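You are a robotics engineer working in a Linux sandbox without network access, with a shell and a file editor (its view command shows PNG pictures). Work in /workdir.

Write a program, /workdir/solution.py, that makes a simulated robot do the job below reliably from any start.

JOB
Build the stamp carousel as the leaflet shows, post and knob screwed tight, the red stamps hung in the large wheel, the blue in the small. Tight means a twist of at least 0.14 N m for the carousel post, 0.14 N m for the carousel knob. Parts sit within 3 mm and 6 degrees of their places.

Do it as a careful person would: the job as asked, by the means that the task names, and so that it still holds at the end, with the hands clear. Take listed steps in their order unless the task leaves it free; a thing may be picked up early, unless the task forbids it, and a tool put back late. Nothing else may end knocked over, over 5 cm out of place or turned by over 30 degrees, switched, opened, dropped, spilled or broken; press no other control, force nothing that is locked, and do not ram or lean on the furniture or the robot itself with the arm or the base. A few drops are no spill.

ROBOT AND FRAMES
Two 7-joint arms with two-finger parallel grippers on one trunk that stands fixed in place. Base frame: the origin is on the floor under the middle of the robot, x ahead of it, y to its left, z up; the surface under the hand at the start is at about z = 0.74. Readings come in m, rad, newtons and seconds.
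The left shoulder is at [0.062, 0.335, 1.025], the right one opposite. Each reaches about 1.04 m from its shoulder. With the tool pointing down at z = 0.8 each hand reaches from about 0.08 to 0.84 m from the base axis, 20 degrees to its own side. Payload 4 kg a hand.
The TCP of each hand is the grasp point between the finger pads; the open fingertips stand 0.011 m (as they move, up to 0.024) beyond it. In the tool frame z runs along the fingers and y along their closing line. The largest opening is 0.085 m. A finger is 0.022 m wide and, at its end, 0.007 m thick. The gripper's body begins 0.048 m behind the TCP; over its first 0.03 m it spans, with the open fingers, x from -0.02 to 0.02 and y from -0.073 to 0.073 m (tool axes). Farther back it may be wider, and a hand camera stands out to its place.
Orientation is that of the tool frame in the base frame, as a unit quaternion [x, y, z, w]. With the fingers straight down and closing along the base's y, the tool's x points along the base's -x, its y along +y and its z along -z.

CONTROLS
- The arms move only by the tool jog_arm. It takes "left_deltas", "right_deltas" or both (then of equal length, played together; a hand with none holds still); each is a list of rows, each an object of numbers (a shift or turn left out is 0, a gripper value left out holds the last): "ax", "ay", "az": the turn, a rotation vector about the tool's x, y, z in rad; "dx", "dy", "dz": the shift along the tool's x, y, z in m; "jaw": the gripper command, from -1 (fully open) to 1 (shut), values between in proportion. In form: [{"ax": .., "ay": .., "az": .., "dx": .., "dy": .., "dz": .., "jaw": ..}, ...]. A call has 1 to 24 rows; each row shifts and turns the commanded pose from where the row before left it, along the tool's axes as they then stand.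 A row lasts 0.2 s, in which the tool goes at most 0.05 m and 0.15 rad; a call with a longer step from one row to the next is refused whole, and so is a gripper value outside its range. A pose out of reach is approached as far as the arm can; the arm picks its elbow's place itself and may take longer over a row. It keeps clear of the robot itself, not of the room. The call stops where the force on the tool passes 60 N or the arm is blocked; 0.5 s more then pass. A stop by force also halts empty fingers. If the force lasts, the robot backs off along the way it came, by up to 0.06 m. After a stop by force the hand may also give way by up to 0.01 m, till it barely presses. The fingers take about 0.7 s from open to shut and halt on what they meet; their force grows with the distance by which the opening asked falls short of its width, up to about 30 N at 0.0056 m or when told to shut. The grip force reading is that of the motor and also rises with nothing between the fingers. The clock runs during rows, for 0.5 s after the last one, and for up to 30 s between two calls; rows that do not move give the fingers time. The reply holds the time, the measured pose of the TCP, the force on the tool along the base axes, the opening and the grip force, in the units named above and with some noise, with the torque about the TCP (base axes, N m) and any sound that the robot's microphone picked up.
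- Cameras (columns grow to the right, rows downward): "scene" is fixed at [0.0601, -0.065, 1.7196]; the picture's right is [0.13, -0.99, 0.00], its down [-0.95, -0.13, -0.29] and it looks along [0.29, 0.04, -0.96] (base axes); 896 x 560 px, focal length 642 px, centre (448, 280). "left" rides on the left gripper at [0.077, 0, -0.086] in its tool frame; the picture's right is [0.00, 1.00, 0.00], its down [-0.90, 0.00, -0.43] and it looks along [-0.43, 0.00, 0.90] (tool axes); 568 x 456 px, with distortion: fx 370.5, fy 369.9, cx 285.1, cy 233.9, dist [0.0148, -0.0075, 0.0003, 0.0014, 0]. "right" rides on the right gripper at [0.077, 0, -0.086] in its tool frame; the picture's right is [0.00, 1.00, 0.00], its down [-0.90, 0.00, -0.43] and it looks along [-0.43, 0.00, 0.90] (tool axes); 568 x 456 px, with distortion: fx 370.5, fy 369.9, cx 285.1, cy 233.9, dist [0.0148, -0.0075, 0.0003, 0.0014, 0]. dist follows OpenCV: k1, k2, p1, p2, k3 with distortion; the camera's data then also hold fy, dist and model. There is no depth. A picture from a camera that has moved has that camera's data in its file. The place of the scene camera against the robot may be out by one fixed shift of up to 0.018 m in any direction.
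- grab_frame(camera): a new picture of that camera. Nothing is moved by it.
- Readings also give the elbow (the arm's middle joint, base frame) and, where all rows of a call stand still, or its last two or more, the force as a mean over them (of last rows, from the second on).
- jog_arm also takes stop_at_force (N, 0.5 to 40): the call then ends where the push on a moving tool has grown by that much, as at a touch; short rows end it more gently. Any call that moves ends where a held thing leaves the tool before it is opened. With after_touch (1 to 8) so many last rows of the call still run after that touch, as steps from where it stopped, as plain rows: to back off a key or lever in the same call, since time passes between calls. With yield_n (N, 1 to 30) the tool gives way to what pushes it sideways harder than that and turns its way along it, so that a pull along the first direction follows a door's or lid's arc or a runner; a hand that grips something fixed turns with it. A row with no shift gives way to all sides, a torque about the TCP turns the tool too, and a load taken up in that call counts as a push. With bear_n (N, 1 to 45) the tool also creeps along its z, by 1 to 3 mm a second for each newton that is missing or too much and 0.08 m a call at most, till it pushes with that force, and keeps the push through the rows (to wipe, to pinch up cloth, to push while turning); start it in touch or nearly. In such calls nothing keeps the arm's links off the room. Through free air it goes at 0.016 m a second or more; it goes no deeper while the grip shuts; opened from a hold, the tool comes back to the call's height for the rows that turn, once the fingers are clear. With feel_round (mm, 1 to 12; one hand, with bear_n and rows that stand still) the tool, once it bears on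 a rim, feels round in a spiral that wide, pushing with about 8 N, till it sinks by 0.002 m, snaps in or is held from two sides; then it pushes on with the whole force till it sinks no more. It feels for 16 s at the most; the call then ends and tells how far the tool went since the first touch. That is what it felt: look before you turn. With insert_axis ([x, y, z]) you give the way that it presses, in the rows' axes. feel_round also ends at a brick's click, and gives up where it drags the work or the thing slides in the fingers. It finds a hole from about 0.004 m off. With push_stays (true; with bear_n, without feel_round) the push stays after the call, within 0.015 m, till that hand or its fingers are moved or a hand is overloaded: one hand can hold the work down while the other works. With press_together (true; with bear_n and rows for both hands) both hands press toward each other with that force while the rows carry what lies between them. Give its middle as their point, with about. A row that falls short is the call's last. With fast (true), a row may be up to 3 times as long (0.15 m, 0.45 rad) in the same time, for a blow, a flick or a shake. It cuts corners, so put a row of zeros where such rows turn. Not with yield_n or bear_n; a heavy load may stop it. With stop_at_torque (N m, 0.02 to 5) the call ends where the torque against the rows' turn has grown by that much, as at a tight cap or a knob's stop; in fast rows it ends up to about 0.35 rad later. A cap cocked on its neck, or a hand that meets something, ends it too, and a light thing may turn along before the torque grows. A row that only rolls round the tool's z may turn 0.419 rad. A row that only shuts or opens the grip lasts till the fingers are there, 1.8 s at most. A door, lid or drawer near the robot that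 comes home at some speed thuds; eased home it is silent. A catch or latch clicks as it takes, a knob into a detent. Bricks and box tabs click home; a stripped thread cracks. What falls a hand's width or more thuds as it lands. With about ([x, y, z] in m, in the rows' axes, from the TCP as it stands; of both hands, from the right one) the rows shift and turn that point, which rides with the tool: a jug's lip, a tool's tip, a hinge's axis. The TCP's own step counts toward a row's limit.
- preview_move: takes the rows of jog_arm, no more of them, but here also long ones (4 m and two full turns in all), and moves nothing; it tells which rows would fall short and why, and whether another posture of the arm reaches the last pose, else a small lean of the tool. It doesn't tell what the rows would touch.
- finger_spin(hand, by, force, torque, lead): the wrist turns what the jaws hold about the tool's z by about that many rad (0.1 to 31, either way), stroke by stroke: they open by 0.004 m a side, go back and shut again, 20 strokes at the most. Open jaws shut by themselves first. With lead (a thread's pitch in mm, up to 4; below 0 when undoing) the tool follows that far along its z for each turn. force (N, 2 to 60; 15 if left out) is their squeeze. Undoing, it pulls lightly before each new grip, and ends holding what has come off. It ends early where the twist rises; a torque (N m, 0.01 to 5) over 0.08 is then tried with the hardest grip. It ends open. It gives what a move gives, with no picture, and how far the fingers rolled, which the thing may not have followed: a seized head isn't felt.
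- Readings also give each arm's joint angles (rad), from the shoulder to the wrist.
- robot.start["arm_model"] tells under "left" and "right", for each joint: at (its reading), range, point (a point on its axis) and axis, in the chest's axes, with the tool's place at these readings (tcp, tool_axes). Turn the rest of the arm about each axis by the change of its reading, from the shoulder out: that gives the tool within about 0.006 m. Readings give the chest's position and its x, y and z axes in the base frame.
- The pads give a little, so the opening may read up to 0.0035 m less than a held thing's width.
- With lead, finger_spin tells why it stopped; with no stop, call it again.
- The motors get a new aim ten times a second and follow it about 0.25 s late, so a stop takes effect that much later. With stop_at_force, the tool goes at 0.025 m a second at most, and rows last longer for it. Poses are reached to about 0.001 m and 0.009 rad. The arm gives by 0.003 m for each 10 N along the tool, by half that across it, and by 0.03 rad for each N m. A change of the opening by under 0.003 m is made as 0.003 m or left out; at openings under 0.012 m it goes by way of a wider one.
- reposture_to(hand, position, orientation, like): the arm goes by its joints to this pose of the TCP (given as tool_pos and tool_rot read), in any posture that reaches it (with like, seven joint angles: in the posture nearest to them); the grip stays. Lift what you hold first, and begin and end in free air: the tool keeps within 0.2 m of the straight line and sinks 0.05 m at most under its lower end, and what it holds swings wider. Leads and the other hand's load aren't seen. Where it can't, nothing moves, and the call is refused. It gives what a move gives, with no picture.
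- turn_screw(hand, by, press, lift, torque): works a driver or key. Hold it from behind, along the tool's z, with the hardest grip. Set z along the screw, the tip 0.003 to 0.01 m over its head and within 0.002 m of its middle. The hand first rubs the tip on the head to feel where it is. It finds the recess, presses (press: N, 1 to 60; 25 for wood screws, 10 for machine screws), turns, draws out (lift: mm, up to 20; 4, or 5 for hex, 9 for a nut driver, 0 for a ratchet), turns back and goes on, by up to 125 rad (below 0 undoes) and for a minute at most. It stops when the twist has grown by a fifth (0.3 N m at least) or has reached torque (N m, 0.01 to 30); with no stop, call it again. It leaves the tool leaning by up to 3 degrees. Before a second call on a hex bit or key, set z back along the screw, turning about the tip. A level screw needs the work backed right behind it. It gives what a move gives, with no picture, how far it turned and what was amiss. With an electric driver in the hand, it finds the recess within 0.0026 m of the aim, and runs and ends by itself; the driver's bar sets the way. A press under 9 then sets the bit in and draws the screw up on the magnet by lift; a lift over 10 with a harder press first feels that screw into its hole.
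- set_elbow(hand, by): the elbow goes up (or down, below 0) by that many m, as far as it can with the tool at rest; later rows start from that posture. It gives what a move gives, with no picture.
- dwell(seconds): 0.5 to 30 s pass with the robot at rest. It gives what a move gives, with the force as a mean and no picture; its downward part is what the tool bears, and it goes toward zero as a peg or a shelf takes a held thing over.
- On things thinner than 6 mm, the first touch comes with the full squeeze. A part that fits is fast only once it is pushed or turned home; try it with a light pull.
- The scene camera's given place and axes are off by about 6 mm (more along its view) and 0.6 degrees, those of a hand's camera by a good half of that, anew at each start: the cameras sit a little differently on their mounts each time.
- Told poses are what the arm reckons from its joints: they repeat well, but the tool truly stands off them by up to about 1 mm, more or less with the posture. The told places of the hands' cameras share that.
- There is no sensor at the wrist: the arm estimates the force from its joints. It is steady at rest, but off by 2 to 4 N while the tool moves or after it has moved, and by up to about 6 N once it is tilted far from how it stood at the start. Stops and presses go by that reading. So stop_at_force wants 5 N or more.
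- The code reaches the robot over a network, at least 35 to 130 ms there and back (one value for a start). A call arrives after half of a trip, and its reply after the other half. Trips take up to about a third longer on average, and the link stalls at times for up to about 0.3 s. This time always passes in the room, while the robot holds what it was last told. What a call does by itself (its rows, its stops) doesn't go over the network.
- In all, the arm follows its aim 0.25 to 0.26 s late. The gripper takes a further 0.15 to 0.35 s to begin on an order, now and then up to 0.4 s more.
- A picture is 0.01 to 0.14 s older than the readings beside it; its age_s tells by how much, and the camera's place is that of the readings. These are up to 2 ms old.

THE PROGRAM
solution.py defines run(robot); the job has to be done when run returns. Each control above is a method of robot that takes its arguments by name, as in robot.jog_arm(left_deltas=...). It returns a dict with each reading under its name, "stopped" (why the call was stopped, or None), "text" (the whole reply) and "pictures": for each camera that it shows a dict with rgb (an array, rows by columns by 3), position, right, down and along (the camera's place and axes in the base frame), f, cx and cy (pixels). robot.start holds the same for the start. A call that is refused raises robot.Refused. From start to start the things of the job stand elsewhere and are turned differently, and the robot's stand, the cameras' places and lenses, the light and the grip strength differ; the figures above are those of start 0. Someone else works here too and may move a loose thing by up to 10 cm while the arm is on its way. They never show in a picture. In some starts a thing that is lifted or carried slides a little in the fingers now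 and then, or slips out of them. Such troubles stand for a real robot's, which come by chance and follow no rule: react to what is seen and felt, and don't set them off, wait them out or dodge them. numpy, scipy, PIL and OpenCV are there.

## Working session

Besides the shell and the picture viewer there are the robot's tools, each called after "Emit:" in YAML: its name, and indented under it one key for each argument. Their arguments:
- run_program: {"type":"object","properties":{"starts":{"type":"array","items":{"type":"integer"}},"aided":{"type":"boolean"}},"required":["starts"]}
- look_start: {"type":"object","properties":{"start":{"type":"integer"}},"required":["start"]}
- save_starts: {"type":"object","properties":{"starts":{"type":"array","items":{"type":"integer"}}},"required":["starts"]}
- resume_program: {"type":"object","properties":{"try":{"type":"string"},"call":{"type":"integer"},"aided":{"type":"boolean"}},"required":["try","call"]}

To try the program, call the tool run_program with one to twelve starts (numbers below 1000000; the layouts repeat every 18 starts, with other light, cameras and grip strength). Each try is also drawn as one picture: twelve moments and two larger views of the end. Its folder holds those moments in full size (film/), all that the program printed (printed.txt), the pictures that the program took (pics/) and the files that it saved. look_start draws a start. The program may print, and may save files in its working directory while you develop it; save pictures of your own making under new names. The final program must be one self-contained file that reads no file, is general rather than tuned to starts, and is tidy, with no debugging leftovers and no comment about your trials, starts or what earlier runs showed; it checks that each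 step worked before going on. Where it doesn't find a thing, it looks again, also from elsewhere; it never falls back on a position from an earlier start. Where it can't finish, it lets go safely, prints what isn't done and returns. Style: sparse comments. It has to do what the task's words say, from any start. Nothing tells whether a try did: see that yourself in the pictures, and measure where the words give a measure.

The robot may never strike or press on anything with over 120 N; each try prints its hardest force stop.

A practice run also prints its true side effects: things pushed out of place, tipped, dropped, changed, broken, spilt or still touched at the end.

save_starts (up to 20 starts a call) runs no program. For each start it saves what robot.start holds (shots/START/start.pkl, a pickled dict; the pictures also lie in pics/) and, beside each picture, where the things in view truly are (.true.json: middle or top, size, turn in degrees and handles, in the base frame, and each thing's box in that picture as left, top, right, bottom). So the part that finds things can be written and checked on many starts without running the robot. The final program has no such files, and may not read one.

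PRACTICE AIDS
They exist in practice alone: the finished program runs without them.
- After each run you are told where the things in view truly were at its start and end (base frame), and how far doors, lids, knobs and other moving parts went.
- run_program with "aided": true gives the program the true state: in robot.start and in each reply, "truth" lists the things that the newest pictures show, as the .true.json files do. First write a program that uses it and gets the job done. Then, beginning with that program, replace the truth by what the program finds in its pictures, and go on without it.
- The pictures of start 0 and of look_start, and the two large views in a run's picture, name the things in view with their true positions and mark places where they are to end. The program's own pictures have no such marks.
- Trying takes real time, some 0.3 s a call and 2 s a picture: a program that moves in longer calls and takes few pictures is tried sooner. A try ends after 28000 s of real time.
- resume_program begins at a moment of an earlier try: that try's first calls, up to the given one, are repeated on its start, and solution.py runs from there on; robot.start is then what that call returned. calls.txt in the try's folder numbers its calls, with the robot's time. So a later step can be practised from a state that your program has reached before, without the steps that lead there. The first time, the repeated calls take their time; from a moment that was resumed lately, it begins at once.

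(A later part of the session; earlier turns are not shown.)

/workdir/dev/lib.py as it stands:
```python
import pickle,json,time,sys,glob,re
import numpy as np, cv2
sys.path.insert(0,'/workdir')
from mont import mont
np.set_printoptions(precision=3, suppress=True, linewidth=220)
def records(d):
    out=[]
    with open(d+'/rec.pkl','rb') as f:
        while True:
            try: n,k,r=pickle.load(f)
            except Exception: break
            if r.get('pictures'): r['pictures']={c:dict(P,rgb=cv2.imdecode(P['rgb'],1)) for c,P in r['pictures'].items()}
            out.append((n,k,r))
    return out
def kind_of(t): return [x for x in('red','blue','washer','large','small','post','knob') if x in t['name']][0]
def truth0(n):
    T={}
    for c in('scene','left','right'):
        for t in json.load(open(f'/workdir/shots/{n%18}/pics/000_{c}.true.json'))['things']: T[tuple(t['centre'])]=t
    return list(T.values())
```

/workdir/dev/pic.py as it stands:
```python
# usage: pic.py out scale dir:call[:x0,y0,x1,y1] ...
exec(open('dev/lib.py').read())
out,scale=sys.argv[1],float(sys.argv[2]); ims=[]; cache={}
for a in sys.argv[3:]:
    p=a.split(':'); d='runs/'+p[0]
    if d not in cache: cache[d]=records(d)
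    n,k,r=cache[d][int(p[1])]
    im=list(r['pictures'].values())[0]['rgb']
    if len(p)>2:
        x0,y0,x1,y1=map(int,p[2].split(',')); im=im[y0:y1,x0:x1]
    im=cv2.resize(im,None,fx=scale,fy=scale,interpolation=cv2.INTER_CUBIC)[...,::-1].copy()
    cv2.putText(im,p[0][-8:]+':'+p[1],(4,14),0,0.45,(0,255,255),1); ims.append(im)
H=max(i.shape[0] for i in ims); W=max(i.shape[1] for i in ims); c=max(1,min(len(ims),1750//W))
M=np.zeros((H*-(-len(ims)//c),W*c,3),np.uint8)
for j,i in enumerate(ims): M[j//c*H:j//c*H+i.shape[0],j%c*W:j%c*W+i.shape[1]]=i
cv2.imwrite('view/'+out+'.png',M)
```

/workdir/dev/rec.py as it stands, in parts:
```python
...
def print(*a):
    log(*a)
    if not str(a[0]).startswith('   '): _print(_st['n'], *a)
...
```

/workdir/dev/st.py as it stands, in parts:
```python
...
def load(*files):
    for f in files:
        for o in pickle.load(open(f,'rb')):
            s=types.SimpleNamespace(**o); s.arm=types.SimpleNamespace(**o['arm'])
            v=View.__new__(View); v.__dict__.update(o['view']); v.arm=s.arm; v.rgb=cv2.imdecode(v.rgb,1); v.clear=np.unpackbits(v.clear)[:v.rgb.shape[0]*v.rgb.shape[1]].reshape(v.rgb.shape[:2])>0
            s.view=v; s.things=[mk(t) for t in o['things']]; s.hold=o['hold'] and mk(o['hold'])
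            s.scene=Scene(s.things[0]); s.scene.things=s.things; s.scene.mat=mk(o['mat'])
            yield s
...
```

```bash
cd /workdir && cat > dev/joints.py <<'EOF'
import pickle,glob,sys,numpy as np
np.set_printoptions(precision=2,suppress=True,linewidth=200)
def recs(d):
    with open(d+'/rec.pkl','rb') as f:
        while True:
            try: yield pickle.load(f)
            except Exception: return
for d in sorted(sum((glob.glob('runs/'+a+'_*') for a in sys.argv[1:]),[])):
    J={'left':[],'right':[]}; fs=0; j1=0
    for i,(n,k,r) in enumerate(recs(d)):
        if n=='preview_move' and 'fall short' in r.get('text',''): fs+=1; j1+='joint 1 ' in r['text']
        for s in J:
            if s+'_joint angles' in r: J[s].append([i]+list(r[s+'_joint angles'])+list(r[s+'_tool_pos']))
    out=[]
    for s in J:
        a=np.array(J[s]); neg=a[a[:,2]<0]
        out.append('%s min j2 %.2f max|j1| %.2f'%(s[0],a[:,2].min(),abs(a[:,1]).max())+(' first neg at %d %s (%d)'%(neg[0,0],neg[0,8:],len(neg)) if len(neg) else ''))
    print(d[5:],'short',fs,j1,' | '.join(out))
EOF
python dev/joints.py 014 015 016 019 020
```

```text
014_start1 short 0 0 l min j2 0.04 max|j1| 1.46 | r min j2 -1.26 max|j1| 2.96 first neg at 134 [ 0.33 -0.11  1.  ] (219)
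014_start12 short 0 0 l min j2 0.10 max|j1| 1.37 | r min j2 -0.04 max|j1| 1.26 first neg at 379 [ 0.3  -0.18  1.06] (1)
014_start17 short 0 0 l min j2 0.13 max|j1| 1.22 | r min j2 0.13 max|j1| 1.05
014_start25 short 0 0 l min j2 -0.17 max|j1| 1.54 first neg at 8 [0.3  0.25 1.06] (11) | r min j2 0.12 max|j1| 0.93
014_start3 short 0 0 l min j2 0.11 max|j1| 1.22 | r min j2 0.12 max|j1| 1.22
014_start4 short 0 0 l min j2 -0.22 max|j1| 1.41 first neg at 8 [0.24 0.2  1.06] (1) | r min j2 0.08 max|j1| 1.00
014_start6 short 0 0 l min j2 -0.13 max|j1| 1.46 first neg at 9 [0.31 0.25 1.06] (3) | r min j2 0.12 max|j1| 1.17
014_start8 short 0 0 l min j2 -0.04 max|j1| 1.15 first neg at 118 [0.32 0.3  1.  ] (1) | r min j2 -0.10 max|j1| 1.01 first neg at 28 [ 0.3  -0.23  1.06] (1)
015_start1 short 0 0 l min j2 0.13 max|j1| 1.47 | r min j2 0.13 max|j1| 1.48
015_start10 short 0 0 l min j2 -0.12 max|j1| 0.78 first neg at 8 [0.3  0.2  1.06] (2) | r min j2 0.13 max|j1| 1.08
015_start11 short 0 0 l min j2 0.03 max|j1| 0.89 | r min j2 0.14 max|j1| 1.37
015_start14 short 0 0 l min j2 0.06 max|j1| 1.14 | r min j2 0.13 max|j1| 1.25
015_start15 short 0 0 l min j2 -0.01 max|j1| 1.18 first neg at 9 [0.25 0.1  1.06] (1) | r min j2 -0.14 max|j1| 1.23 first neg at 28 [ 0.25 -0.18  1.06] (1)
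015_start16 short 0 0 l min j2 0.02 max|j1| 1.13 | r min j2 0.16 max|j1| 1.43
015_start17 short 0 0 l min j2 0.13 max|j1| 1.30 | r min j2 0.13 max|j1| 1.18
015_start43 short 0 0 l min j2 -1.05 max|j1| 3.00 first neg at 324 [0.3  0.25 1.06] (40) | r min j2 0.12 max|j1| 1.48
016_start11 short 0 0 l min j2 -0.05 max|j1| 1.29 first neg at 132 [0.32 0.31 1.  ] (7) | r min j2 0.12 max|j1| 1.37
016_start14 short 0 0 l min j2 -0.07 max|j1| 1.47 first neg at 157 [0.33 0.27 1.  ] (4) | r min j2 0.09 max|j1| 1.47
016_start15 short 0 0 l min j2 -0.62 max|j1| 1.61 first neg at 9 [0.25 0.1  1.06] (144) | r min j2 -0.15 max|j1| 1.53 first neg at 28 [ 0.25 -0.18  1.06] (1)
016_start3 short 0 0 l min j2 0.12 max|j1| 1.46 | r min j2 0.13 max|j1| 1.47
019_start100 short 0 0 l min j2 -0.06 max|j1| 0.80 first neg at 8 [0.31 0.2  1.06] (1) | r min j2 0.13 max|j1| 0.98
019_start101 short 0 0 l min j2 0.01 max|j1| 0.92 | r min j2 0.07 max|j1| 1.05
019_start102 short 0 0 l min j2 0.07 max|j1| 1.29 | r min j2 -0.06 max|j1| 1.04 first neg at 27 [ 0.3  -0.18  1.06] (1)
019_start103 short 0 0 l min j2 0.04 max|j1| 1.09 | r min j2 0.13 max|j1| 1.06
019_start104 short 0 0 l min j2 0.07 max|j1| 0.93 | r min j2 0.13 max|j1| 1.31
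019_start105 short 0 0 l min j2 -0.01 max|j1| 1.34 first neg at 8 [0.25 0.1  1.06] (1) | r min j2 -1.08 max|j1| 2.79 first neg at 30 [ 0.44 -0.12  1.06] (214)
019_start106 short 0 0 l min j2 0.08 max|j1| 0.93 | r min j2 0.15 max|j1| 1.24
019_start107 short 0 0 l min j2 0.14 max|j1| 1.44 | r min j2 0.13 max|j1| 1.43
019_start108 short 3 0 l min j2 -0.11 max|j1| 1.31 first neg at 296 [0.19 0.1  1.  ] (2) | r min j2 -1.49 max|j1| 2.82 first neg at 30 [ 0.44 -0.12  1.06] (258)
019_start109 short 3 0 l min j2 0.13 max|j1| 1.48 | r min j2 0.13 max|j1| 1.48
019_start110 short 0 0 l min j2 0.13 max|j1| 0.93 | r min j2 0.09 max|j1| 1.12
019_start111 short 0 0 l min j2 0.04 max|j1| 0.95 | r min j2 0.12 max|j1| 1.17
020_start102 short 0 0 l min j2 0.10 max|j1| 1.32 | r min j2 -0.06 max|j1| 1.03 first neg at 27 [ 0.3  -0.18  1.06] (1)
020_start112 short 0 0 l min j2 -0.21 max|j1| 1.15 first neg at 8 [0.25 0.2  1.06] (1) | r min j2 0.17 max|j1| 1.11
020_start113 short 13 13 l min j2 -1.39 max|j1| 3.06 first neg at 0 [0.46 0.29 1.09] (204) | r min j2 0.12 max|j1| 1.44
020_start114 short 0 0 l min j2 -0.13 max|j1| 1.35 first neg at 8 [0.3  0.26 1.06] (1) | r min j2 0.12 max|j1| 1.07
020_start115 short 4 0 l min j2 -0.15 max|j1| 1.26 first neg at 8 [0.3  0.25 1.06] (1) | r min j2 0.13 max|j1| 1.02
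020_start116 short 729 715 l min j2 0.12 max|j1| 1.25 | r min j2 -1.35 max|j1| 3.06 first neg at 0 [ 0.43 -0.33  1.1 ] (294)
020_start117 short 25 0 l min j2 0.02 max|j1| 1.68 | r min j2 0.06 max|j1| 1.17
020_start118 short 0 0 l min j2 -0.07 max|j1| 1.08 first neg at 8 [0.3  0.2  1.06] (2) | r min j2 0.13 max|j1| 1.09
020_start119 short 0 0 l min j2 0.02 max|j1| 0.90 | r min j2 0.08 max|j1| 1.26
020_start120 short 0 0 l min j2 0.10 max|j1| 1.36 | r min j2 0.14 max|j1| 1.38
020_start121 short 0 0 l min j2 0.04 max|j1| 1.11 | r min j2 0.15 max|j1| 1.09
020_start122 short 0 0 l min j2 0.04 max|j1| 0.98 | r min j2 0.16 max|j1| 1.43
```

Emit:
save_starts:
  starts: [200,201,202,203,204,205,206,207,208,209,210,211,212,213,214,215,216,217,218,219]

```text
shots/200: start.pkl, pics/000_scene.true.json, pics/000_right.true.json, pics/000_left.true.json
shots/201: start.pkl, pics/000_scene.true.json, pics/000_right.true.json, pics/000_left.true.json
shots/202: start.pkl, pics/000_scene.true.json, pics/000_right.true.json, pics/000_left.true.json
shots/203: start.pkl, pics/000_scene.true.json, pics/000_right.true.json, pics/000_left.true.json
shots/204: start.pkl, pics/000_scene.true.json, pics/000_right.true.json, pics/000_left.true.json
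shots/205: start.pkl, pics/000_scene.true.json, pics/000_right.true.json, pics/000_left.true.json
shots/206: start.pkl, pics/000_scene.true.json, pics/000_right.true.json, pics/000_left.true.json
shots/207: start.pkl, pics/000_scene.true.json, pics/000_right.true.json, pics/000_left.true.json
shots/208: start.pkl, pics/000_scene.true.json, pics/000_right.true.json, pics/000_left.true.json
shots/209: start.pkl, pics/000_scene.true.json, pics/000_right.true.json, pics/000_left.true.json
shots/210: start.pkl, pics/000_scene.true.json, pics/000_right.true.json, pics/000_left.true.json
shots/211: start.pkl, pics/000_scene.true.json, pics/000_right.true.json, pics/000_left.true.json
shots/212: start.pkl, pics/000_scene.true.json, pics/000_right.true.json, pics/000_left.true.json
shots/213: start.pkl, pics/000_scene.true.json, pics/000_right.true.json, pics/000_left.true.json
shots/214: start.pkl, pics/000_scene.true.json, pics/000_right.true.json, pics/000_left.true.json
shots/215: start.pkl, pics/000_scene.true.json, pics/000_right.true.json, pics/000_left.true.json
shots/216: start.pkl, pics/000_scene.true.json, pics/000_right.true.json, pics/000_left.true.json
shots/217: start.pkl, pics/000_scene.true.json, pics/000_right.true.json, pics/000_left.true.json
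shots/218: start.pkl, pics/000_scene.true.json, pics/000_right.true.json, pics/000_left.true.json
shots/219: start.pkl, pics/000_scene.true.json, pics/000_right.true.json, pics/000_left.true.json
```

Emit:
save_starts:
  starts: [220,221,222,223,224,225,226,227,228,229,230,231,232,233,234,235,236,237,238,239]

```text
shots/220: start.pkl, pics/000_scene.true.json, pics/000_right.true.json, pics/000_left.true.json
shots/221: start.pkl, pics/000_scene.true.json, pics/000_right.true.json, pics/000_left.true.json
shots/222: start.pkl, pics/000_scene.true.json, pics/000_right.true.json, pics/000_left.true.json
shots/223: start.pkl, pics/000_scene.true.json, pics/000_right.true.json, pics/000_left.true.json
shots/224: start.pkl, pics/000_scene.true.json, pics/000_right.true.json, pics/000_left.true.json
shots/225: start.pkl, pics/000_scene.true.json, pics/000_right.true.json, pics/000_left.true.json
shots/226: start.pkl, pics/000_scene.true.json, pics/000_right.true.json, pics/000_left.true.json
shots/227: start.pkl, pics/000_scene.true.json, pics/000_right.true.json, pics/000_left.true.json
shots/228: start.pkl, pics/000_scene.true.json, pics/000_right.true.json, pics/000_left.true.json
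shots/229: start.pkl, pics/000_scene.true.json, pics/000_right.true.json, pics/000_left.true.json
shots/230: start.pkl, pics/000_scene.true.json, pics/000_right.true.json, pics/000_left.true.json
shots/231: start.pkl, pics/000_scene.true.json, pics/000_right.true.json, pics/000_left.true.json
shots/232: start.pkl, pics/000_scene.true.json, pics/000_right.true.json, pics/000_left.true.json
shots/233: start.pkl, pics/000_scene.true.json, pics/000_right.true.json, pics/000_left.true.json
shots/234: start.pkl, pics/000_scene.true.json, pics/000_right.true.json, pics/000_left.true.json
shots/235: start.pkl, pics/000_scene.true.json, pics/000_right.true.json, pics/000_left.true.json
shots/236: start.pkl, pics/000_scene.true.json, pics/000_right.true.json, pics/000_left.true.json
shots/237: start.pkl, pics/000_scene.true.json, pics/000_right.true.json, pics/000_left.true.json
shots/238: start.pkl, pics/000_scene.true.json, pics/000_right.true.json, pics/000_left.true.json
shots/239: start.pkl, pics/000_scene.true.json, pics/000_right.true.json, pics/000_left.true.json
```

```bash
cd /workdir && python - <<'EOF'
import pickle,glob,numpy as np
np.set_printoptions(precision=2,suppress=True,linewidth=200)
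S=[]
for n in sorted(int(x.split('/')[1]) for x in glob.glob('shots/*')):
    s=pickle.load(open(f'shots/{n}/start.pkl','rb')); S.append((n,s))
for d in sorted(glob.glob('runs/019_*')+glob.glob('runs/020_*')):
    S.append((int(d.split('start')[1]),pickle.load(open(d+'/rec.pkl','rb'))[2]))
for n,s in S:
    L,R=np.array(s['left_joint angles']),np.array(s['right_joint angles'])
    print(n,n%18,np.array(s['left_tool_pos']),L,'*' if L[1]<0 or L[5]<0 else ' ',np.array(s['right_tool_pos']),R,'*' if R[1]<0 or R[5]<0 else ' ', np.array(s['chest position']))
print(S[0][1]['arm_model'])
EOF
```

```text
0 0 [0.45 0.08 1.08] [ 0.36  0.4  -0.34  1.26  0.13  1.5   2.46]   [ 0.48 -0.25  1.05] [-0.5   0.5  -1.1   1.45  0.45  1.46  2.53]   [-0.    0.    1.02]
1 1 [0.45 0.09 1.06] [ 0.32  0.39 -0.36  1.34  0.13  1.44  2.47]   [ 0.45 -0.31  1.06] [-0.84  0.63 -1.54  1.58  0.63  1.55  2.43]   [ 0.   -0.    1.02]
2 2 [0.45 0.09 1.07] [ 0.3   0.39 -0.38  1.33  0.14  1.45  2.47]   [ 0.44 -0.33  1.06] [-0.92  0.65 -1.62  1.62  0.65  1.56  2.42]   [ 0.   -0.    1.02]
3 3 [0.48 0.26 1.06] [-0.58  0.57 -1.28  1.46  0.54  1.51  2.46]   [ 0.49 -0.24  1.01] [-0.5   0.58 -1.15  1.55  0.54  1.36  2.44]   [-0.   -0.    1.02]
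4 4 [0.43 0.15 1.07] [-0.07  0.34 -0.72  1.48  0.22  1.41  2.48]   [ 0.43 -0.17  1.07] [-0.2   0.3  -0.81  1.52  0.22  1.41  2.52]   [0.   0.   1.02]
5 5 [0.48 0.34 1.06] [ 0.75  0.43  1.19  1.53 -0.4   1.45 -2.69]   [ 0.52 -0.16  1.01] [-0.04  0.55 -0.68  1.35  0.34  1.36  2.51]   [-0.   -0.    1.02]
6 6 [0.47 0.35 1.02] [ 0.79  0.45  1.23  1.66 -0.43  1.34 -2.63]   [ 0.44 -0.13  1.05] [ 0.02  0.36 -0.65  1.48  0.22  1.37  2.46]   [-0.   -0.    1.02]
7 7 [0.49 0.23 1.06] [-0.29  0.43 -0.81  1.39  0.31  1.45  2.63]   [ 0.44 -0.14  1.05] [ 0.01  0.35 -0.64  1.5   0.21  1.36  2.48]   [ 0.   -0.    1.02]
8 8 [0.37 0.03 1.02] [ 0.66  0.33 -0.13  1.54  0.04  1.28  2.35]   [ 0.49 -0.4   1.01] [ 0.45  0.4   0.87  1.6  -0.31  1.29 -2.67]   [ 0.   -0.    1.02]
9 9 [0.51 0.2  1.01] [-0.1   0.47 -0.61  1.45  0.28  1.31  2.62]   [ 0.5  -0.2   1.02] [-0.3   0.55 -0.96  1.44  0.45  1.38  2.47]   [0.   0.   1.02]
10 10 [0.5  0.29 1.01] [-0.56  0.56 -1.04  1.51  0.48  1.35  2.62]   [ 0.52 -0.17  1.03] [-0.13  0.55 -0.8   1.34  0.39  1.41  2.49]   [-0.    0.    1.02]
11 11 [0.52 0.15 1.  ] [-0.03  0.58 -0.69  1.35  0.37  1.34  2.47]   [ 0.46 -0.29  1.06] [-0.76  0.61 -1.47  1.54  0.61  1.54  2.44]   [-0.    0.    1.02]
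12 12 [0.54 0.1  1.02] [ 0.19  0.6  -0.49  1.19  0.28  1.41  2.48]   [ 0.52 -0.27  1.03] [-0.55  0.67 -1.26  1.41  0.64  1.51  2.46]   [-0.    0.    1.02]
13 13 [0.51 0.19 1.02] [-0.21  0.56 -0.88  1.39  0.43  1.4   2.47]   [ 0.5  -0.22  1.04] [-0.36  0.52 -0.98  1.42  0.43  1.43  2.52]   [ 0.   -0.    1.02]
14 14 [0.5  0.22 1.  ] [-0.32  0.54 -0.91  1.51  0.43  1.3   2.5 ]   [ 0.5  -0.22  1.06] [-0.34  0.51 -0.99  1.36  0.42  1.49  2.52]   [0.   0.   1.02]
15 15 [0.54 0.06 1.09] [ 0.39  0.61 -0.28  0.88  0.16  1.67  2.54]   [ 0.51 -0.42  1.  ] [ 0.39  0.49  0.93  1.55 -0.41  1.3  -2.55]   [-0.    0.    1.02]
16 16 [0.44 0.13 1.07] [ 0.17  0.34 -0.46  1.42  0.15  1.43  2.51]   [ 0.41 -0.2   1.08] [-0.55  0.38 -1.26  1.55  0.36  1.48  2.42]   [ 0.   -0.    1.02]
17 17 [0.44 0.12 1.09] [ 0.13  0.34 -0.54  1.35  0.18  1.49  2.48]   [ 0.42 -0.18  1.08] [-0.23  0.27 -0.81  1.51  0.2   1.44  2.56]   [-0.    0.    1.02]
200 2 [0.45 0.11 1.06] [ 0.24  0.36 -0.41  1.4   0.14  1.41  2.49]   [ 0.45 -0.3   1.03] [-0.8   0.68 -1.54  1.63  0.69  1.5   2.36]   [ 0.   -0.    1.02]
201 3 [0.51 0.18 1.02] [-0.12  0.53 -0.75  1.37  0.36  1.38  2.52]   [ 0.52 -0.17  1.03] [-0.08  0.53 -0.71  1.34  0.34  1.4   2.52]   [0.   0.   1.02]
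202 4 [0.49 0.24 1.07] [-0.49  0.55 -1.2   1.39  0.51  1.54  2.47]   [ 0.5  -0.22  1.05] [-0.36  0.51 -0.99  1.4   0.42  1.46  2.52]   [ 0.   -0.    1.02]
203 5 [0.52 0.36 1.02] [ 0.52  0.46  0.89  1.5  -0.36  1.35 -2.74]   [ 0.43 -0.16  1.07] [-0.14  0.32 -0.77  1.51  0.22  1.4   2.5 ]   [-0.    0.    1.02]
204 6 [0.46 0.28 1.02] [-0.46  0.35 -0.79  1.61  0.26  1.28  2.77]   [ 0.45 -0.11  1.04] [ 0.13  0.38 -0.56  1.46  0.21  1.36  2.44]   [ 0.   -0.    1.02]
205 7 [0.5  0.21 1.  ] [-0.3   0.54 -0.9   1.5   0.43  1.31  2.5 ]   [ 0.42 -0.2   1.09] [-0.45  0.32 -1.1   1.51  0.29  1.48  2.48]   [ 0.   -0.    1.02]
206 8 [0.37 0.05 1.04] [ 0.68  0.29 -0.08  1.53  0.02  1.32  2.38]   [ 0.49 -0.4   1.02] [ 0.69  0.61  1.42  1.58 -0.61  1.47 -2.37]   [0.   0.   1.02]
207 9 [0.49 0.23 1.04] [-0.48  0.62 -1.24  1.45  0.58  1.48  2.39]   [ 0.49 -0.23  1.06] [-0.41  0.52 -1.06  1.4   0.45  1.48  2.51]   [ 0.   -0.    1.02]
208 10 [0.5  0.21 0.99] [-0.16  0.49 -0.67  1.51  0.31  1.26  2.6 ]   [ 0.43 -0.17  1.06] [-0.15  0.32 -0.77  1.53  0.22  1.39  2.5 ]   [-0.    0.    1.02]
209 11 [0.45 0.1  1.04] [ 0.24  0.38 -0.43  1.43  0.16  1.36  2.47]   [ 0.47 -0.27  1.02] [-0.68  0.69 -1.44  1.6   0.68  1.46  2.33]   [ 0.   -0.    1.02]
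210 12 [0.44 0.13 1.08] [ 0.17  0.33 -0.46  1.4   0.15  1.45  2.52]   [ 0.48 -0.25  1.08] [-0.52  0.53 -1.19  1.39  0.49  1.54  2.5 ]   [-0.    0.    1.02]
211 13 [0.44 0.14 1.05] [ 0.15  0.32 -0.44  1.49  0.14  1.36  2.54]   [ 0.41 -0.2   1.09] [-0.53  0.38 -1.26  1.53  0.36  1.49  2.41]   [-0.    0.    1.02]
212 14 [0.5  0.21 1.03] [-0.41  0.65 -1.2   1.44  0.6   1.46  2.35]   [ 0.52 -0.17  1.01] [-0.12  0.55 -0.76  1.39  0.38  1.35  2.5 ]   [-0.    0.    1.02]
213 15 [0.37 0.05 1.05] [ 0.41  0.31 -0.44  1.51  0.13  1.35  2.28]   [ 0.43 -0.33  1.1 ] [ 2.1  -0.61  1.4   1.56  0.6   1.68  2.48] * [-0.   -0.    1.02]
214 16 [0.5  0.21 1.06] [-0.26  0.48 -0.84  1.37  0.35  1.45  2.57]   [ 0.42 -0.2   1.08] [-0.43  0.32 -1.06  1.55  0.28  1.44  2.49]   [-0.   -0.    1.02]
215 17 [0.51 0.18 1.04] [-0.17  0.55 -0.84  1.34  0.4   1.43  2.49]   [ 0.48 -0.26  1.06] [-0.62  0.6  -1.37  1.45  0.59  1.55  2.42]   [0.   0.   1.02]
216 0 [0.45 0.11 1.08] [ 0.26  0.35 -0.39  1.34  0.13  1.48  2.5 ]   [ 0.47 -0.27  1.07] [-0.66  0.56 -1.36  1.46  0.55  1.55  2.47]   [ 0.   -0.    1.02]
217 1 [0.54 0.04 1.09] [ 0.42  0.66 -0.3   0.81  0.18  1.7   2.5 ]   [ 0.46 -0.29  1.04] [-0.77  0.66 -1.5   1.59  0.66  1.51  2.38]   [-0.   -0.    1.02]
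218 2 [0.44 0.12 1.05] [ 0.01  0.41 -0.74  1.44  0.28  1.39  2.38]   [ 0.46 -0.28  1.05] [-0.72  0.63 -1.45  1.55  0.63  1.52  2.4 ]   [-0.    0.    1.02]
219 3 [0.5  0.22 1.03] [-0.38  0.57 -1.07  1.45  0.5   1.42  2.44]   [ 0.5  -0.21  1.01] [-0.33  0.56 -0.97  1.48  0.46  1.35  2.47]   [ 0.   -0.    1.02]
220 4 [0.42 0.18 1.07] [-0.1   0.26 -0.63  1.55  0.15  1.39  2.6 ]   [ 0.42 -0.2   1.07] [-0.32  0.27 -0.88  1.57  0.21  1.4   2.57]   [-0.   -0.    1.02]
221 5 [0.46 0.29 1.06] [-0.66  0.46 -1.18  1.52  0.42  1.44  2.61]   [ 0.51 -0.18  1.01] [-0.18  0.56 -0.84  1.42  0.42  1.34  2.47]   [0.   0.   1.02]
222 6 [0.43 0.33 1.07] [-0.95  0.58 -1.56  1.59  0.58  1.54  2.51]   [ 0.45 -0.07  1.07] [ 0.39  0.41 -0.31  1.26  0.12  1.48  2.46]   [-0.   -0.    1.02]
223 7 [0.54 0.3  1.  ] [-0.58  0.78 -1.29  1.42  0.74  1.49  2.46]   [ 0.43 -0.16  1.08] [-0.15  0.31 -0.79  1.47  0.22  1.45  2.51]   [-0.   -0.    1.02]
224 8 [0.46 0.05 1.  ] [ 0.39  0.47 -0.34  1.4   0.16  1.29  2.4 ]   [ 0.51 -0.36  1.03] [ 0.53  0.46  0.92  1.49 -0.37  1.38 -2.73]   [0.   0.   1.02]
225 9 [0.43 0.16 1.09] [ 0.06  0.26 -0.49  1.45  0.12  1.46  2.6 ]   [ 0.43 -0.16  1.09] [-0.07  0.31 -0.7   1.43  0.2   1.48  2.52]   [-0.   -0.    1.02]
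226 10 [0.5  0.22 1.  ] [-0.23  0.48 -0.74  1.5   0.34  1.29  2.59]   [ 0.43 -0.16  1.08] [-0.08  0.31 -0.71  1.45  0.21  1.45  2.51]   [-0.    0.    1.02]
227 11 [0.52 0.15 1.03] [-0.02  0.55 -0.66  1.3   0.33  1.4   2.51]   [ 0.46 -0.29  1.02] [-0.76  0.69 -1.51  1.63  0.69  1.48  2.34]   [-0.    0.    1.02]
228 12 [0.51 0.19 1.05] [-0.19  0.51 -0.82  1.34  0.37  1.44  2.53]   [ 0.49 -0.33  1.  ] [-0.74  0.63 -1.24  1.57  0.61  1.37  2.58]   [-0.   -0.    1.02]
229 13 [0.51 0.2  1.  ] [-0.25  0.56 -0.9   1.46  0.44  1.34  2.47]   [ 0.42 -0.18  1.09] [-0.37  0.33 -1.04  1.5   0.29  1.47  2.47]   [ 0.   -0.    1.02]
230 14 [0.5  0.22 1.01] [-0.45  0.67 -1.25  1.5   0.64  1.43  2.33]   [ 0.51 -0.18  1.03] [-0.15  0.54 -0.8   1.36  0.38  1.39  2.5 ]   [0.   0.   1.02]
231 15 [ 0.38 -0.01  1.01] [ 0.73  0.4  -0.12  1.48  0.05  1.26  2.28]   [ 0.48 -0.41  1.06] [ 0.5   0.37  1.    1.52 -0.31  1.43 -2.63]   [0.   0.   1.02]
232 16 [0.49 0.23 1.04] [-0.08  0.37 -0.45  1.46  0.16  1.34  2.77]   [ 0.48 -0.25  1.08] [-0.53  0.5  -1.15  1.41  0.45  1.52  2.54]   [ 0.   -0.    1.02]
233 17 [0.45 0.11 1.05] [ 0.14  0.38 -0.55  1.45  0.2   1.37  2.45]   [ 0.41 -0.2   1.09] [-0.52  0.38 -1.25  1.52  0.36  1.5   2.41]   [0.   0.   1.02]
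234 0 [0.54 0.09 1.  ] [ 0.22  0.62 -0.47  1.2   0.27  1.38  2.47]   [ 0.45 -0.3   1.06] [-0.8   0.61 -1.5   1.54  0.61  1.55  2.44]   [-0.   -0.    1.02]
235 1 [0.45 0.08 1.05] [ 0.32  0.4  -0.37  1.37  0.14  1.4   2.46]   [ 0.49 -0.37  1.05] [ 0.72  0.49  1.29  1.53 -0.47  1.47 -2.56]   [ 0.   -0.    1.02]
236 2 [0.37 0.03 1.02] [ 0.66  0.33 -0.13  1.54  0.04  1.28  2.35]   [ 0.55 -0.43  1.01] [ 0.4   0.68  1.16  1.35 -0.62  1.5  -2.43]   [0.   0.   1.02]
237 3 [0.5  0.21 1.06] [-0.39  0.58 -1.16  1.35  0.53  1.54  2.42]   [ 0.53 -0.26  1.  ] [-0.44  0.64 -1.03  1.42  0.55  1.38  2.54]   [-0.    0.    1.02]
238 4 [0.51 0.18 1.  ] [-0.15  0.56 -0.79  1.42  0.4   1.32  2.48]   [ 0.47 -0.27  1.05] [-0.66  0.6  -1.38  1.5   0.59  1.52  2.43]   [-0.    0.    1.02]
239 5 [0.47 0.28 1.  ] [-0.64  0.57 -1.23  1.63  0.55  1.34  2.47]   [ 0.44 -0.13  1.09] [ 0.05  0.33 -0.61  1.37  0.19  1.5   2.49]   [0.   0.   1.02]
100 10 [0.5  0.22 1.02] [-0.21  0.46 -0.7   1.48  0.3   1.31  2.62]   [ 0.52 -0.14  1.01] [-0.01  0.58 -0.7   1.31  0.36  1.38  2.47]   [-0.   -0.    1.02]
101 11 [0.52 0.17 1.03] [-0.07  0.52 -0.68  1.34  0.32  1.39  2.54]   [ 0.5  -0.22  1.07] [-0.39  0.55 -1.11  1.36  0.49  1.52  2.47]   [-0.    0.    1.02]
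102 12 [0.45 0.1  1.04] [ 0.14  0.41 -0.57  1.45  0.22  1.35  2.41]   [ 0.49 -0.25  1.05] [-0.49  0.52 -1.1   1.47  0.46  1.44  2.52]   [-0.    0.    1.02]
103 13 [0.52 0.16 1.  ] [-0.    0.53 -0.58  1.39  0.29  1.31  2.56]   [ 0.43 -0.17  1.06] [-0.17  0.3  -0.78  1.55  0.22  1.38  2.52]   [0.   0.   1.02]
104 14 [0.43 0.16 1.05] [-0.07  0.3  -0.65  1.54  0.18  1.36  2.54]   [ 0.51 -0.19  1.01] [-0.22  0.56 -0.88  1.42  0.43  1.37  2.47]   [-0.   -0.    1.02]
105 15 [ 0.38 -0.    1.02] [ 0.75  0.38 -0.07  1.46  0.03  1.3   2.31]   [ 0.44 -0.32  1.08] [-0.9   0.59 -1.57  1.55  0.59  1.58  2.48]   [ 0.   -0.    1.02]
106 16 [0.5  0.22 1.05] [-0.42  0.61 -1.19  1.4   0.56  1.5   2.4 ]   [ 0.42 -0.19  1.1 ] [-0.38  0.32 -1.04  1.48  0.27  1.5   2.48]   [ 0.   -0.    1.02]
107 17 [0.49 0.22 1.  ] [-0.18  0.44 -0.63  1.53  0.27  1.25  2.66]   [ 0.47 -0.28  1.07] [-0.67  0.56 -1.36  1.46  0.55  1.55  2.48]   [-0.   -0.    1.02]
108 0 [0.45 0.08 1.08] [ 0.34  0.39 -0.35  1.28  0.13  1.49  2.47]   [ 0.45 -0.3   1.07] [-0.81  0.59 -1.49  1.53  0.59  1.56  2.47]   [-0.   -0.    1.02]
109 1 [0.37 0.03 1.02] [ 0.43  0.36 -0.46  1.55  0.16  1.27  2.24]   [ 0.45 -0.3   1.07] [-0.82  0.59 -1.51  1.53  0.59  1.57  2.47]   [-0.   -0.    1.02]
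110 2 [0.54 0.08 1.01] [ 0.23  0.62 -0.47  1.18  0.27  1.4   2.47]   [ 0.51 -0.3   1.03] [-0.59  0.57 -1.09  1.46  0.5   1.41  2.63]   [ 0.   -0.    1.02]
111 3 [0.42 0.18 1.08] [-0.09  0.24 -0.61  1.51  0.14  1.44  2.62]   [ 0.49 -0.23  1.07] [-0.43  0.54 -1.12  1.37  0.48  1.52  2.48]   [0.   0.   1.02]
102 12 [0.45 0.1  1.04] [ 0.14  0.41 -0.57  1.45  0.22  1.35  2.41]   [ 0.49 -0.25  1.05] [-0.49  0.52 -1.1   1.47  0.46  1.44  2.52]   [-0.    0.    1.02]
112 4 [0.51 0.19 1.04] [-0.11  0.47 -0.65  1.36  0.28  1.41  2.6 ]   [ 0.49 -0.23  1.06] [-0.46  0.56 -1.18  1.41  0.52  1.51  2.46]   [-0.   -0.    1.02]
113 5 [0.46 0.29 1.09] [ 2.33 -0.76  1.35  1.5   0.76  1.77  2.27] * [ 0.44 -0.14  1.05] [-0.02  0.36 -0.7   1.49  0.24  1.37  2.45]   [-0.    0.    1.02]
114 6 [0.48 0.26 1.08] [-0.12  0.3  -0.41  1.41  0.12  1.46  2.85]   [ 0.54 -0.09  0.99] [ 0.24  0.62 -0.43  1.22  0.25  1.36  2.49]   [0.   0.   1.02]
115 7 [0.47 0.27 1.06] [-0.54  0.42 -1.02  1.48  0.36  1.44  2.66]   [ 0.43 -0.17  1.09] [-0.16  0.3  -0.8   1.44  0.22  1.49  2.52]   [-0.    0.    1.02]
116 8 [0.46 0.06 1.  ] [ 0.35  0.48 -0.39  1.42  0.18  1.28  2.38]   [ 0.43 -0.33  1.1 ] [ 2.12 -0.62  1.4   1.55  0.61  1.68  2.46] * [0.   0.   1.02]
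117 9 [0.43 0.16 1.05] [ 0.03  0.29 -0.53  1.54  0.14  1.35  2.57]   [ 0.43 -0.15  1.06] [-0.06  0.34 -0.71  1.49  0.22  1.4   2.48]   [-0.   -0.    1.02]
118 10 [0.47 0.27 1.07] [-0.13  0.29 -0.39  1.46  0.11  1.42  2.88]   [ 0.43 -0.17  1.06] [-0.15  0.33 -0.78  1.54  0.23  1.37  2.49]   [-0.   -0.    1.02]
119 11 [0.43 0.15 1.09] [-0.13  0.35 -0.83  1.4   0.26  1.51  2.45]   [ 0.49 -0.23  1.03] [-0.37  0.5  -0.95  1.46  0.4   1.39  2.55]   [-0.    0.    1.02]
120 12 [0.45 0.12 1.08] [ 0.14  0.36 -0.55  1.36  0.18  1.47  2.47]   [ 0.46 -0.28  1.03] [-0.73  0.66 -1.48  1.58  0.66  1.5   2.38]   [-0.    0.    1.02]
121 13 [0.52 0.16 1.01] [-0.01  0.52 -0.58  1.37  0.28  1.34  2.56]   [ 0.49 -0.23  1.04] [-0.39  0.5  -0.99  1.45  0.42  1.42  2.54]   [0.   0.   1.02]
122 14 [0.44 0.13 1.09] [ 0.09  0.33 -0.55  1.37  0.17  1.49  2.51]   [ 0.49 -0.23  1.06] [-0.41  0.52 -1.06  1.4   0.45  1.49  2.51]   [0.   0.   1.02]
{'left': {'at': [0.35936, 0.40038, -0.33615, 1.26397, 0.12933, 1.49889, 2.46144], 'range': [[-3.05433, 3.05433], [-2.19911, 2.19911], [-3.05433, 3.05433], [0.03491, 2.53073], [-3.05433, 3.05433], [-2.04204, 2.04204], [-3.05433, 3.05433]], 'point': [[0.06, 0.33, -0.1284], [0.0619, 0.335, 0.0], [0.1409, 0.3122, 0.1937], [0.2137, 0.2784, 0.3883], [0.3714, 0.1427, 0.374], [0.4534, 0.0761, 0.3663], [0.4532, 0.0761, 0.1988]], 'axis': [[0.0, 0.0, -1.0], [0.3517, 0.9361, 0.0], [0.3648, -0.1371, 0.9209], [0.6164, 0.7768, -0.1286], [0.7754, -0.6273, -0.0727], [0.629, 0.7774, 0.0001], [-0.0005, 0.0006, -1.0]], 'slides': [False, False, False, False, False, False, False], 'tcp': [0.4531, 0.0761, 0.0568], 'tool_axes': [[-1.0, 0.0001, 0.0005], [0.0001, 1.0, 0.0006], [-0.0005, 0.0006, -1.0]]}, 'right': {'at': [-0.4955, 0.50388, -1.10497, 1.45421, 0.45012, 1.45543, 2.53195], 'range':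 [[-3.05433, 3.05433], [-2.19911, 2.19911], [-3.05433, 3.05433], [0.03491, 2.53073], [-3.05433, 3.05433], [-2.04204, 2.04204], [-3.05433, 3.05433]], 'point': [[0.06, -0.33, -0.1284], [0.0574, -0.3347, 0.0], [0.1438, -0.3886, 0.1842], [0.2301, -0.432, 0.3712], [0.3969, -0.3087, 0.3503], [0.4832, -0.2484, 0.3383], [0.4834, -0.2483, 0.1708]], 'axis': [[0.0, 0.0, 1.0], [0.4755, 0.8797, 0.0], [-0.4247, 0.2296, -0.8757], [-0.4747, 0.7672, 0.4313], [-0.8151, -0.5681, 0.1135], [-0.5719, 0.8203, -0.0011], [-0.0019, 0.0, 1.0]], 'slides': [False, False, False, False, False, False, False], 'tcp': [0.4837, -0.2483, 0.0288], 'tool_axes': [[-1.0, 0.0008, -0.0019], [0.0008, 1.0, 0.0], [0.0019, 0.0, -1.0]]}}
```

```bash
cd /workdir && grep -v '   try' runs/020_start115/log.txt | cut -c1-230 | grep -v -e '   slot' -e '   track' | awk '$1>=405 && $1<=600' | uniq -c -f2 | head -90; ls runs/020_start115/B_4* ; python dev/pic.py a 1 020_start115:419 020_start115:430 020_start115:432 020_start115:434 020_start115:494 020_start115:496
```

```text
      1  405  702 pick blue left [ 0.403 -0.156  0.819  0.524 -0.   ] room 0.03 22
      1  406  702    sight [0.485 0.802 0.   ] 0.78 1.0
      1  408  704    sight [0.152 0.312 0.   ] 0.84 1.0
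      1  410  706    grip 0.0216 [-0.724  0.    70.697] [-0.148  0.346 -0.001] 0.77
      1  412  707    hold [0.026 0.06  0.   ] 0.0 [0.81 0.81 0.81 0.2  0.15 0.76 0.81 0.81] 0.5
      1  415  716       | heard: thud
      1  416  718       short left [ 0.548  0.107  0.983  0.418 -0.001] [55.543 -3.215 -9.395] [-0.3, -0.5, -1.0] 
      1  416  718 Trouble: the blue stamp slipped out of the fingers.
      1  416  718 search 0 ['blue'] [0.604 0.104 0.952]
      1  434  730 inspected blue [0.606 0.103 0.749] [ 0.93  -0.024  0.367] 68.48310232524399 0.7434212524484873
      1  434  730 Trouble: no hand can get at the blue stamp.
      1  435  737 search 0 [] [0.653 0.102 0.767]
      1  453  748 inspected blue [0.606 0.103 0.749] [ 0.93  -0.018  0.368] 68.43485794927948 0.7425796999168326
      1  453  748 Trouble: no hand can get at the blue stamp.
      1  454  759 search 0 [] [0.653 0.102 0.767]
      1  472  770 inspected blue [0.606 0.103 0.749] [ 0.931 -0.02   0.365] 68.58628954196467 0.7258807427062482
      1  472  770 Trouble: no hand can get at the blue stamp.
      1  473  780 search 0 [] [0.653 0.102 0.768]
      1  491  791 inspected blue [0.606 0.103 0.749] [ 0.935 -0.021  0.355] 69.2325003189862 0.7440357055939815
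      1  493  795 pick blue left [ 0.616  0.103  0.769 -0.023  0.2  ] room 0.0063 1
      1  494  795    sight [ 0.111 -0.387  0.   ] 0.6 0.86
      1  496  800    sight [0. 0. 0.] 0.0 0
      1  496  800 Trouble: the blue stamp is not where it was.
      1  497  803 search 0 ['blue'] [0.653 0.102 0.767]
      1  497  803    no way left [0.596 0.061 1.    0.628 0.   ]
      1  497  803    no way left [0.61  0.157 1.    0.628 0.   ]
      1  497  803    no way left [0.653 0.062 1.    0.628 0.   ]
      1  497  803 search 1 ['blue'] [0.653 0.102 0.767]
      1  497  803    no way left [0.423 0.36  1.06  1.4   0.   ]
      1  497  803    no way left [0.303 0.25  1.06  0.6   0.   ]
      1  497  803    no way left [0.493 0.19  1.06  0.4   0.   ]
      1  497  803    no way left [0.473 0.11  1.021 0.4   0.   ]
      1  497  803    no way left [0.473 0.11  1.021 2.4   0.   ]
      1  497  803    no way left [0.473 0.11  1.021 4.4   0.   ]
      1  497  803 search 2 ['blue'] [0.653 0.102 0.767]
      1  499  809       short left [ 0.582  0.169  0.939  2.61  -0.2  ] [ 1.977 -1.045  0.5  ] [-0.6, -0.7, 0.2] 
      1  519  839       short left [0.38 0.5  1.08 1.9  0.  ] [ 0.5  0.6 -2.2] [-1.0, 0.1, -0.2] 
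      1  523  845       | right hand would fall short: row 2, 3 (row 2: joint 6 at its end (1 is at the shoulder); short by 0.012 m and 0.559 rad; another posture of the arm reaches the last pose)
      1  523  845    cannot right [ 0.586  0.103  0.92  -0.365  0.   ] 3
      1  523  845    no way right [ 0.586  0.103  0.92  -0.365  0.   ]
      1  524  845       | right hand would fall short: row 2, 3 (row 2: joint 6 at its end (1 is at the shoulder); short by 0.01 m and 0.454 rad; another posture of the arm reaches the last pose)
      1  524  845    cannot right [ 0.596  0.091  0.92  -0.365  0.   ] 3
      1  524  845    no way right [ 0.596  0.091  0.92  -0.365  0.   ]
      1  528  857 inspected blue [0.607 0.103 0.747] [ 0.926 -0.015  0.377] 67.84402104242349 0.7582231906761349
      1  528  857 Trouble: no hand can get at the blue stamp.
      1  529  863 search 0 [] [0.653 0.102 0.769]
      1  540  872       short right [ 0.586  0.103  0.92  -0.365  0.   ] [ 0.977 -0.054 -2.   ] [0.2, 0.4, -0.2] 
      1  547  875 inspected blue [0.607 0.104 0.748] [ 0.927 -0.021  0.375] 67.97090864763723 0.7255928391237062
      1  547  875 Trouble: no hand can get at the blue stamp.
      1  548  881 search 0 [] [0.653 0.103 0.766]
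      1  566  892 inspected blue [0.607 0.103 0.748] [ 0.937 -0.015  0.348] 69.62545403389389 0.7437047558012798
      1  569  904 pick blue left [ 0.616  0.103  0.768 -0.016  0.2  ] room 0.0055 1
      1  570  904    sight [ 0.403 -0.295  0.   ] 0.69 0.86
      1  572  908    sight [0. 0. 0.] 0.0 0
      1  572  908 Trouble: the blue stamp is not where it was.
      1  573  912 search 0 ['blue'] [0.654 0.102 0.766]
      1  590  927       short left [0.679 0.062 0.94  0.628 0.   ] [-0.645 -1.59   1.2  ] [-0.8, 0.5, -1.1] 
      1  591  927 inspected blue [0.606 0.103 0.749] [ 0.934 -0.015  0.358] 69.01018239995703 0.7664295238062373
      1  593  932 pick blue left [ 0.616  0.103  0.769 -0.016  0.2  ] room 0.0064 1
      1  594  932    sight [ 0.347 -0.784  0.   ] 0.66 0.86
      1  596  936    sight [0. 0. 0.] 0.0 0
      1  596  936 Trouble: the blue stamp is not where it was.
      1  597  939 search 0 ['blue'] [0.653 0.102 0.767]
      1  597  939    no way left [0.597 0.061 1.    0.628 0.   ]
      1  597  939    no way left [0.611 0.157 1.    0.628 0.   ]
      1  597  939    no way left [0.653 0.062 1.    0.628 0.   ]
      1  597  939 search 1 ['blue'] [0.653 0.102 0.767]
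      1  597  939    no way left [0.423 0.361 1.06  1.4   0.   ]
      1  597  939    no way left [0.303 0.251 1.06  0.6   0.   ]
      1  597  939    no way left [0.493 0.191 1.06  0.4   0.   ]
      1  597  939    no way left [0.473 0.111 1.021 0.4   0.   ]
      1  597  939    no way left [0.473 0.111 1.021 2.4   0.   ]
      1  597  939    no way left [0.473 0.111 1.021 4.4   0.   ]
      1  597  939 search 2 ['blue'] [0.653 0.102 0.767]
runs/020_start115/B_40.pkl
runs/020_start115/B_402.pkl
runs/020_start115/B_416.pkl
runs/020_start115/B_425.pkl
runs/020_start115/B_435.pkl
runs/020_start115/B_444.pkl
runs/020_start115/B_454.pkl
runs/020_start115/B_463.pkl
runs/020_start115/B_473.pkl
runs/020_start115/B_482.pkl
runs/020_start115/B_49.pkl
runs/020_start115/B_497.pklTraceback (most recent call last):
  File "/workdir/dev/pic.py", line 8, in <module>
    im=list(r['pictures'].values())[0]['rgb']
       ~~~~~~~~~~~~~~~~~~~~~~~~~~~~^^^
IndexError: list index out of range
```

```bash
cd /workdir && awk '$1>=416 && $1<=497' runs/020_start115/calls.txt | grep grab | cut -c1-60 | tr '\n' ';'; python dev/pic.py a 1 020_start115:430 020_start115:432 020_start115:434 020_start115:494 020_start115:496 020_start115:453
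```

```text
419 719.9 s grab_frame;422 721.3 s grab_frame;425 723.0 s grab_frame;428 727.3 s grab_frame;431 728.5 s grab_frame;434 730.4 s grab_frame;438 738.4 s grab_frame;441 739.9 s grab_frame;444 741.5 s grab_frame;447 745.3 s grab_frame;450 746.5 s grab_frame;453 748.5 s grab_frame;457 760.2 s grab_frame;460 761.6 s grab_frame;463 763.1 s grab_frame;466 766.6 s grab_frame;469 767.9 s grab_frame;472 769.8 s grab_frame;476 781.5 s grab_frame;479 783.1 s grab_frame;482 784.8 s grab_frame;485 788.2 s grab_frame;488 789.5 s grab_frame;491 791.4 s grab_frame;494 795.2 s grab_frame;496 799.5 s grab_frame;Traceback (most recent call last):
  File "/workdir/dev/pic.py", line 8, in <module>
    im=list(r['pictures'].values())[0]['rgb']
       ~~~~~~~~~~~~~~~~~~~~~~~~~~~~^^^
IndexError: list index out of range
```

```bash
cd /workdir && python dev/pic.py a 1 020_start115:419 020_start115:428 020_start115:431 020_start115:434 020_start115:494 020_start115:496
```

```text
(no output)
```

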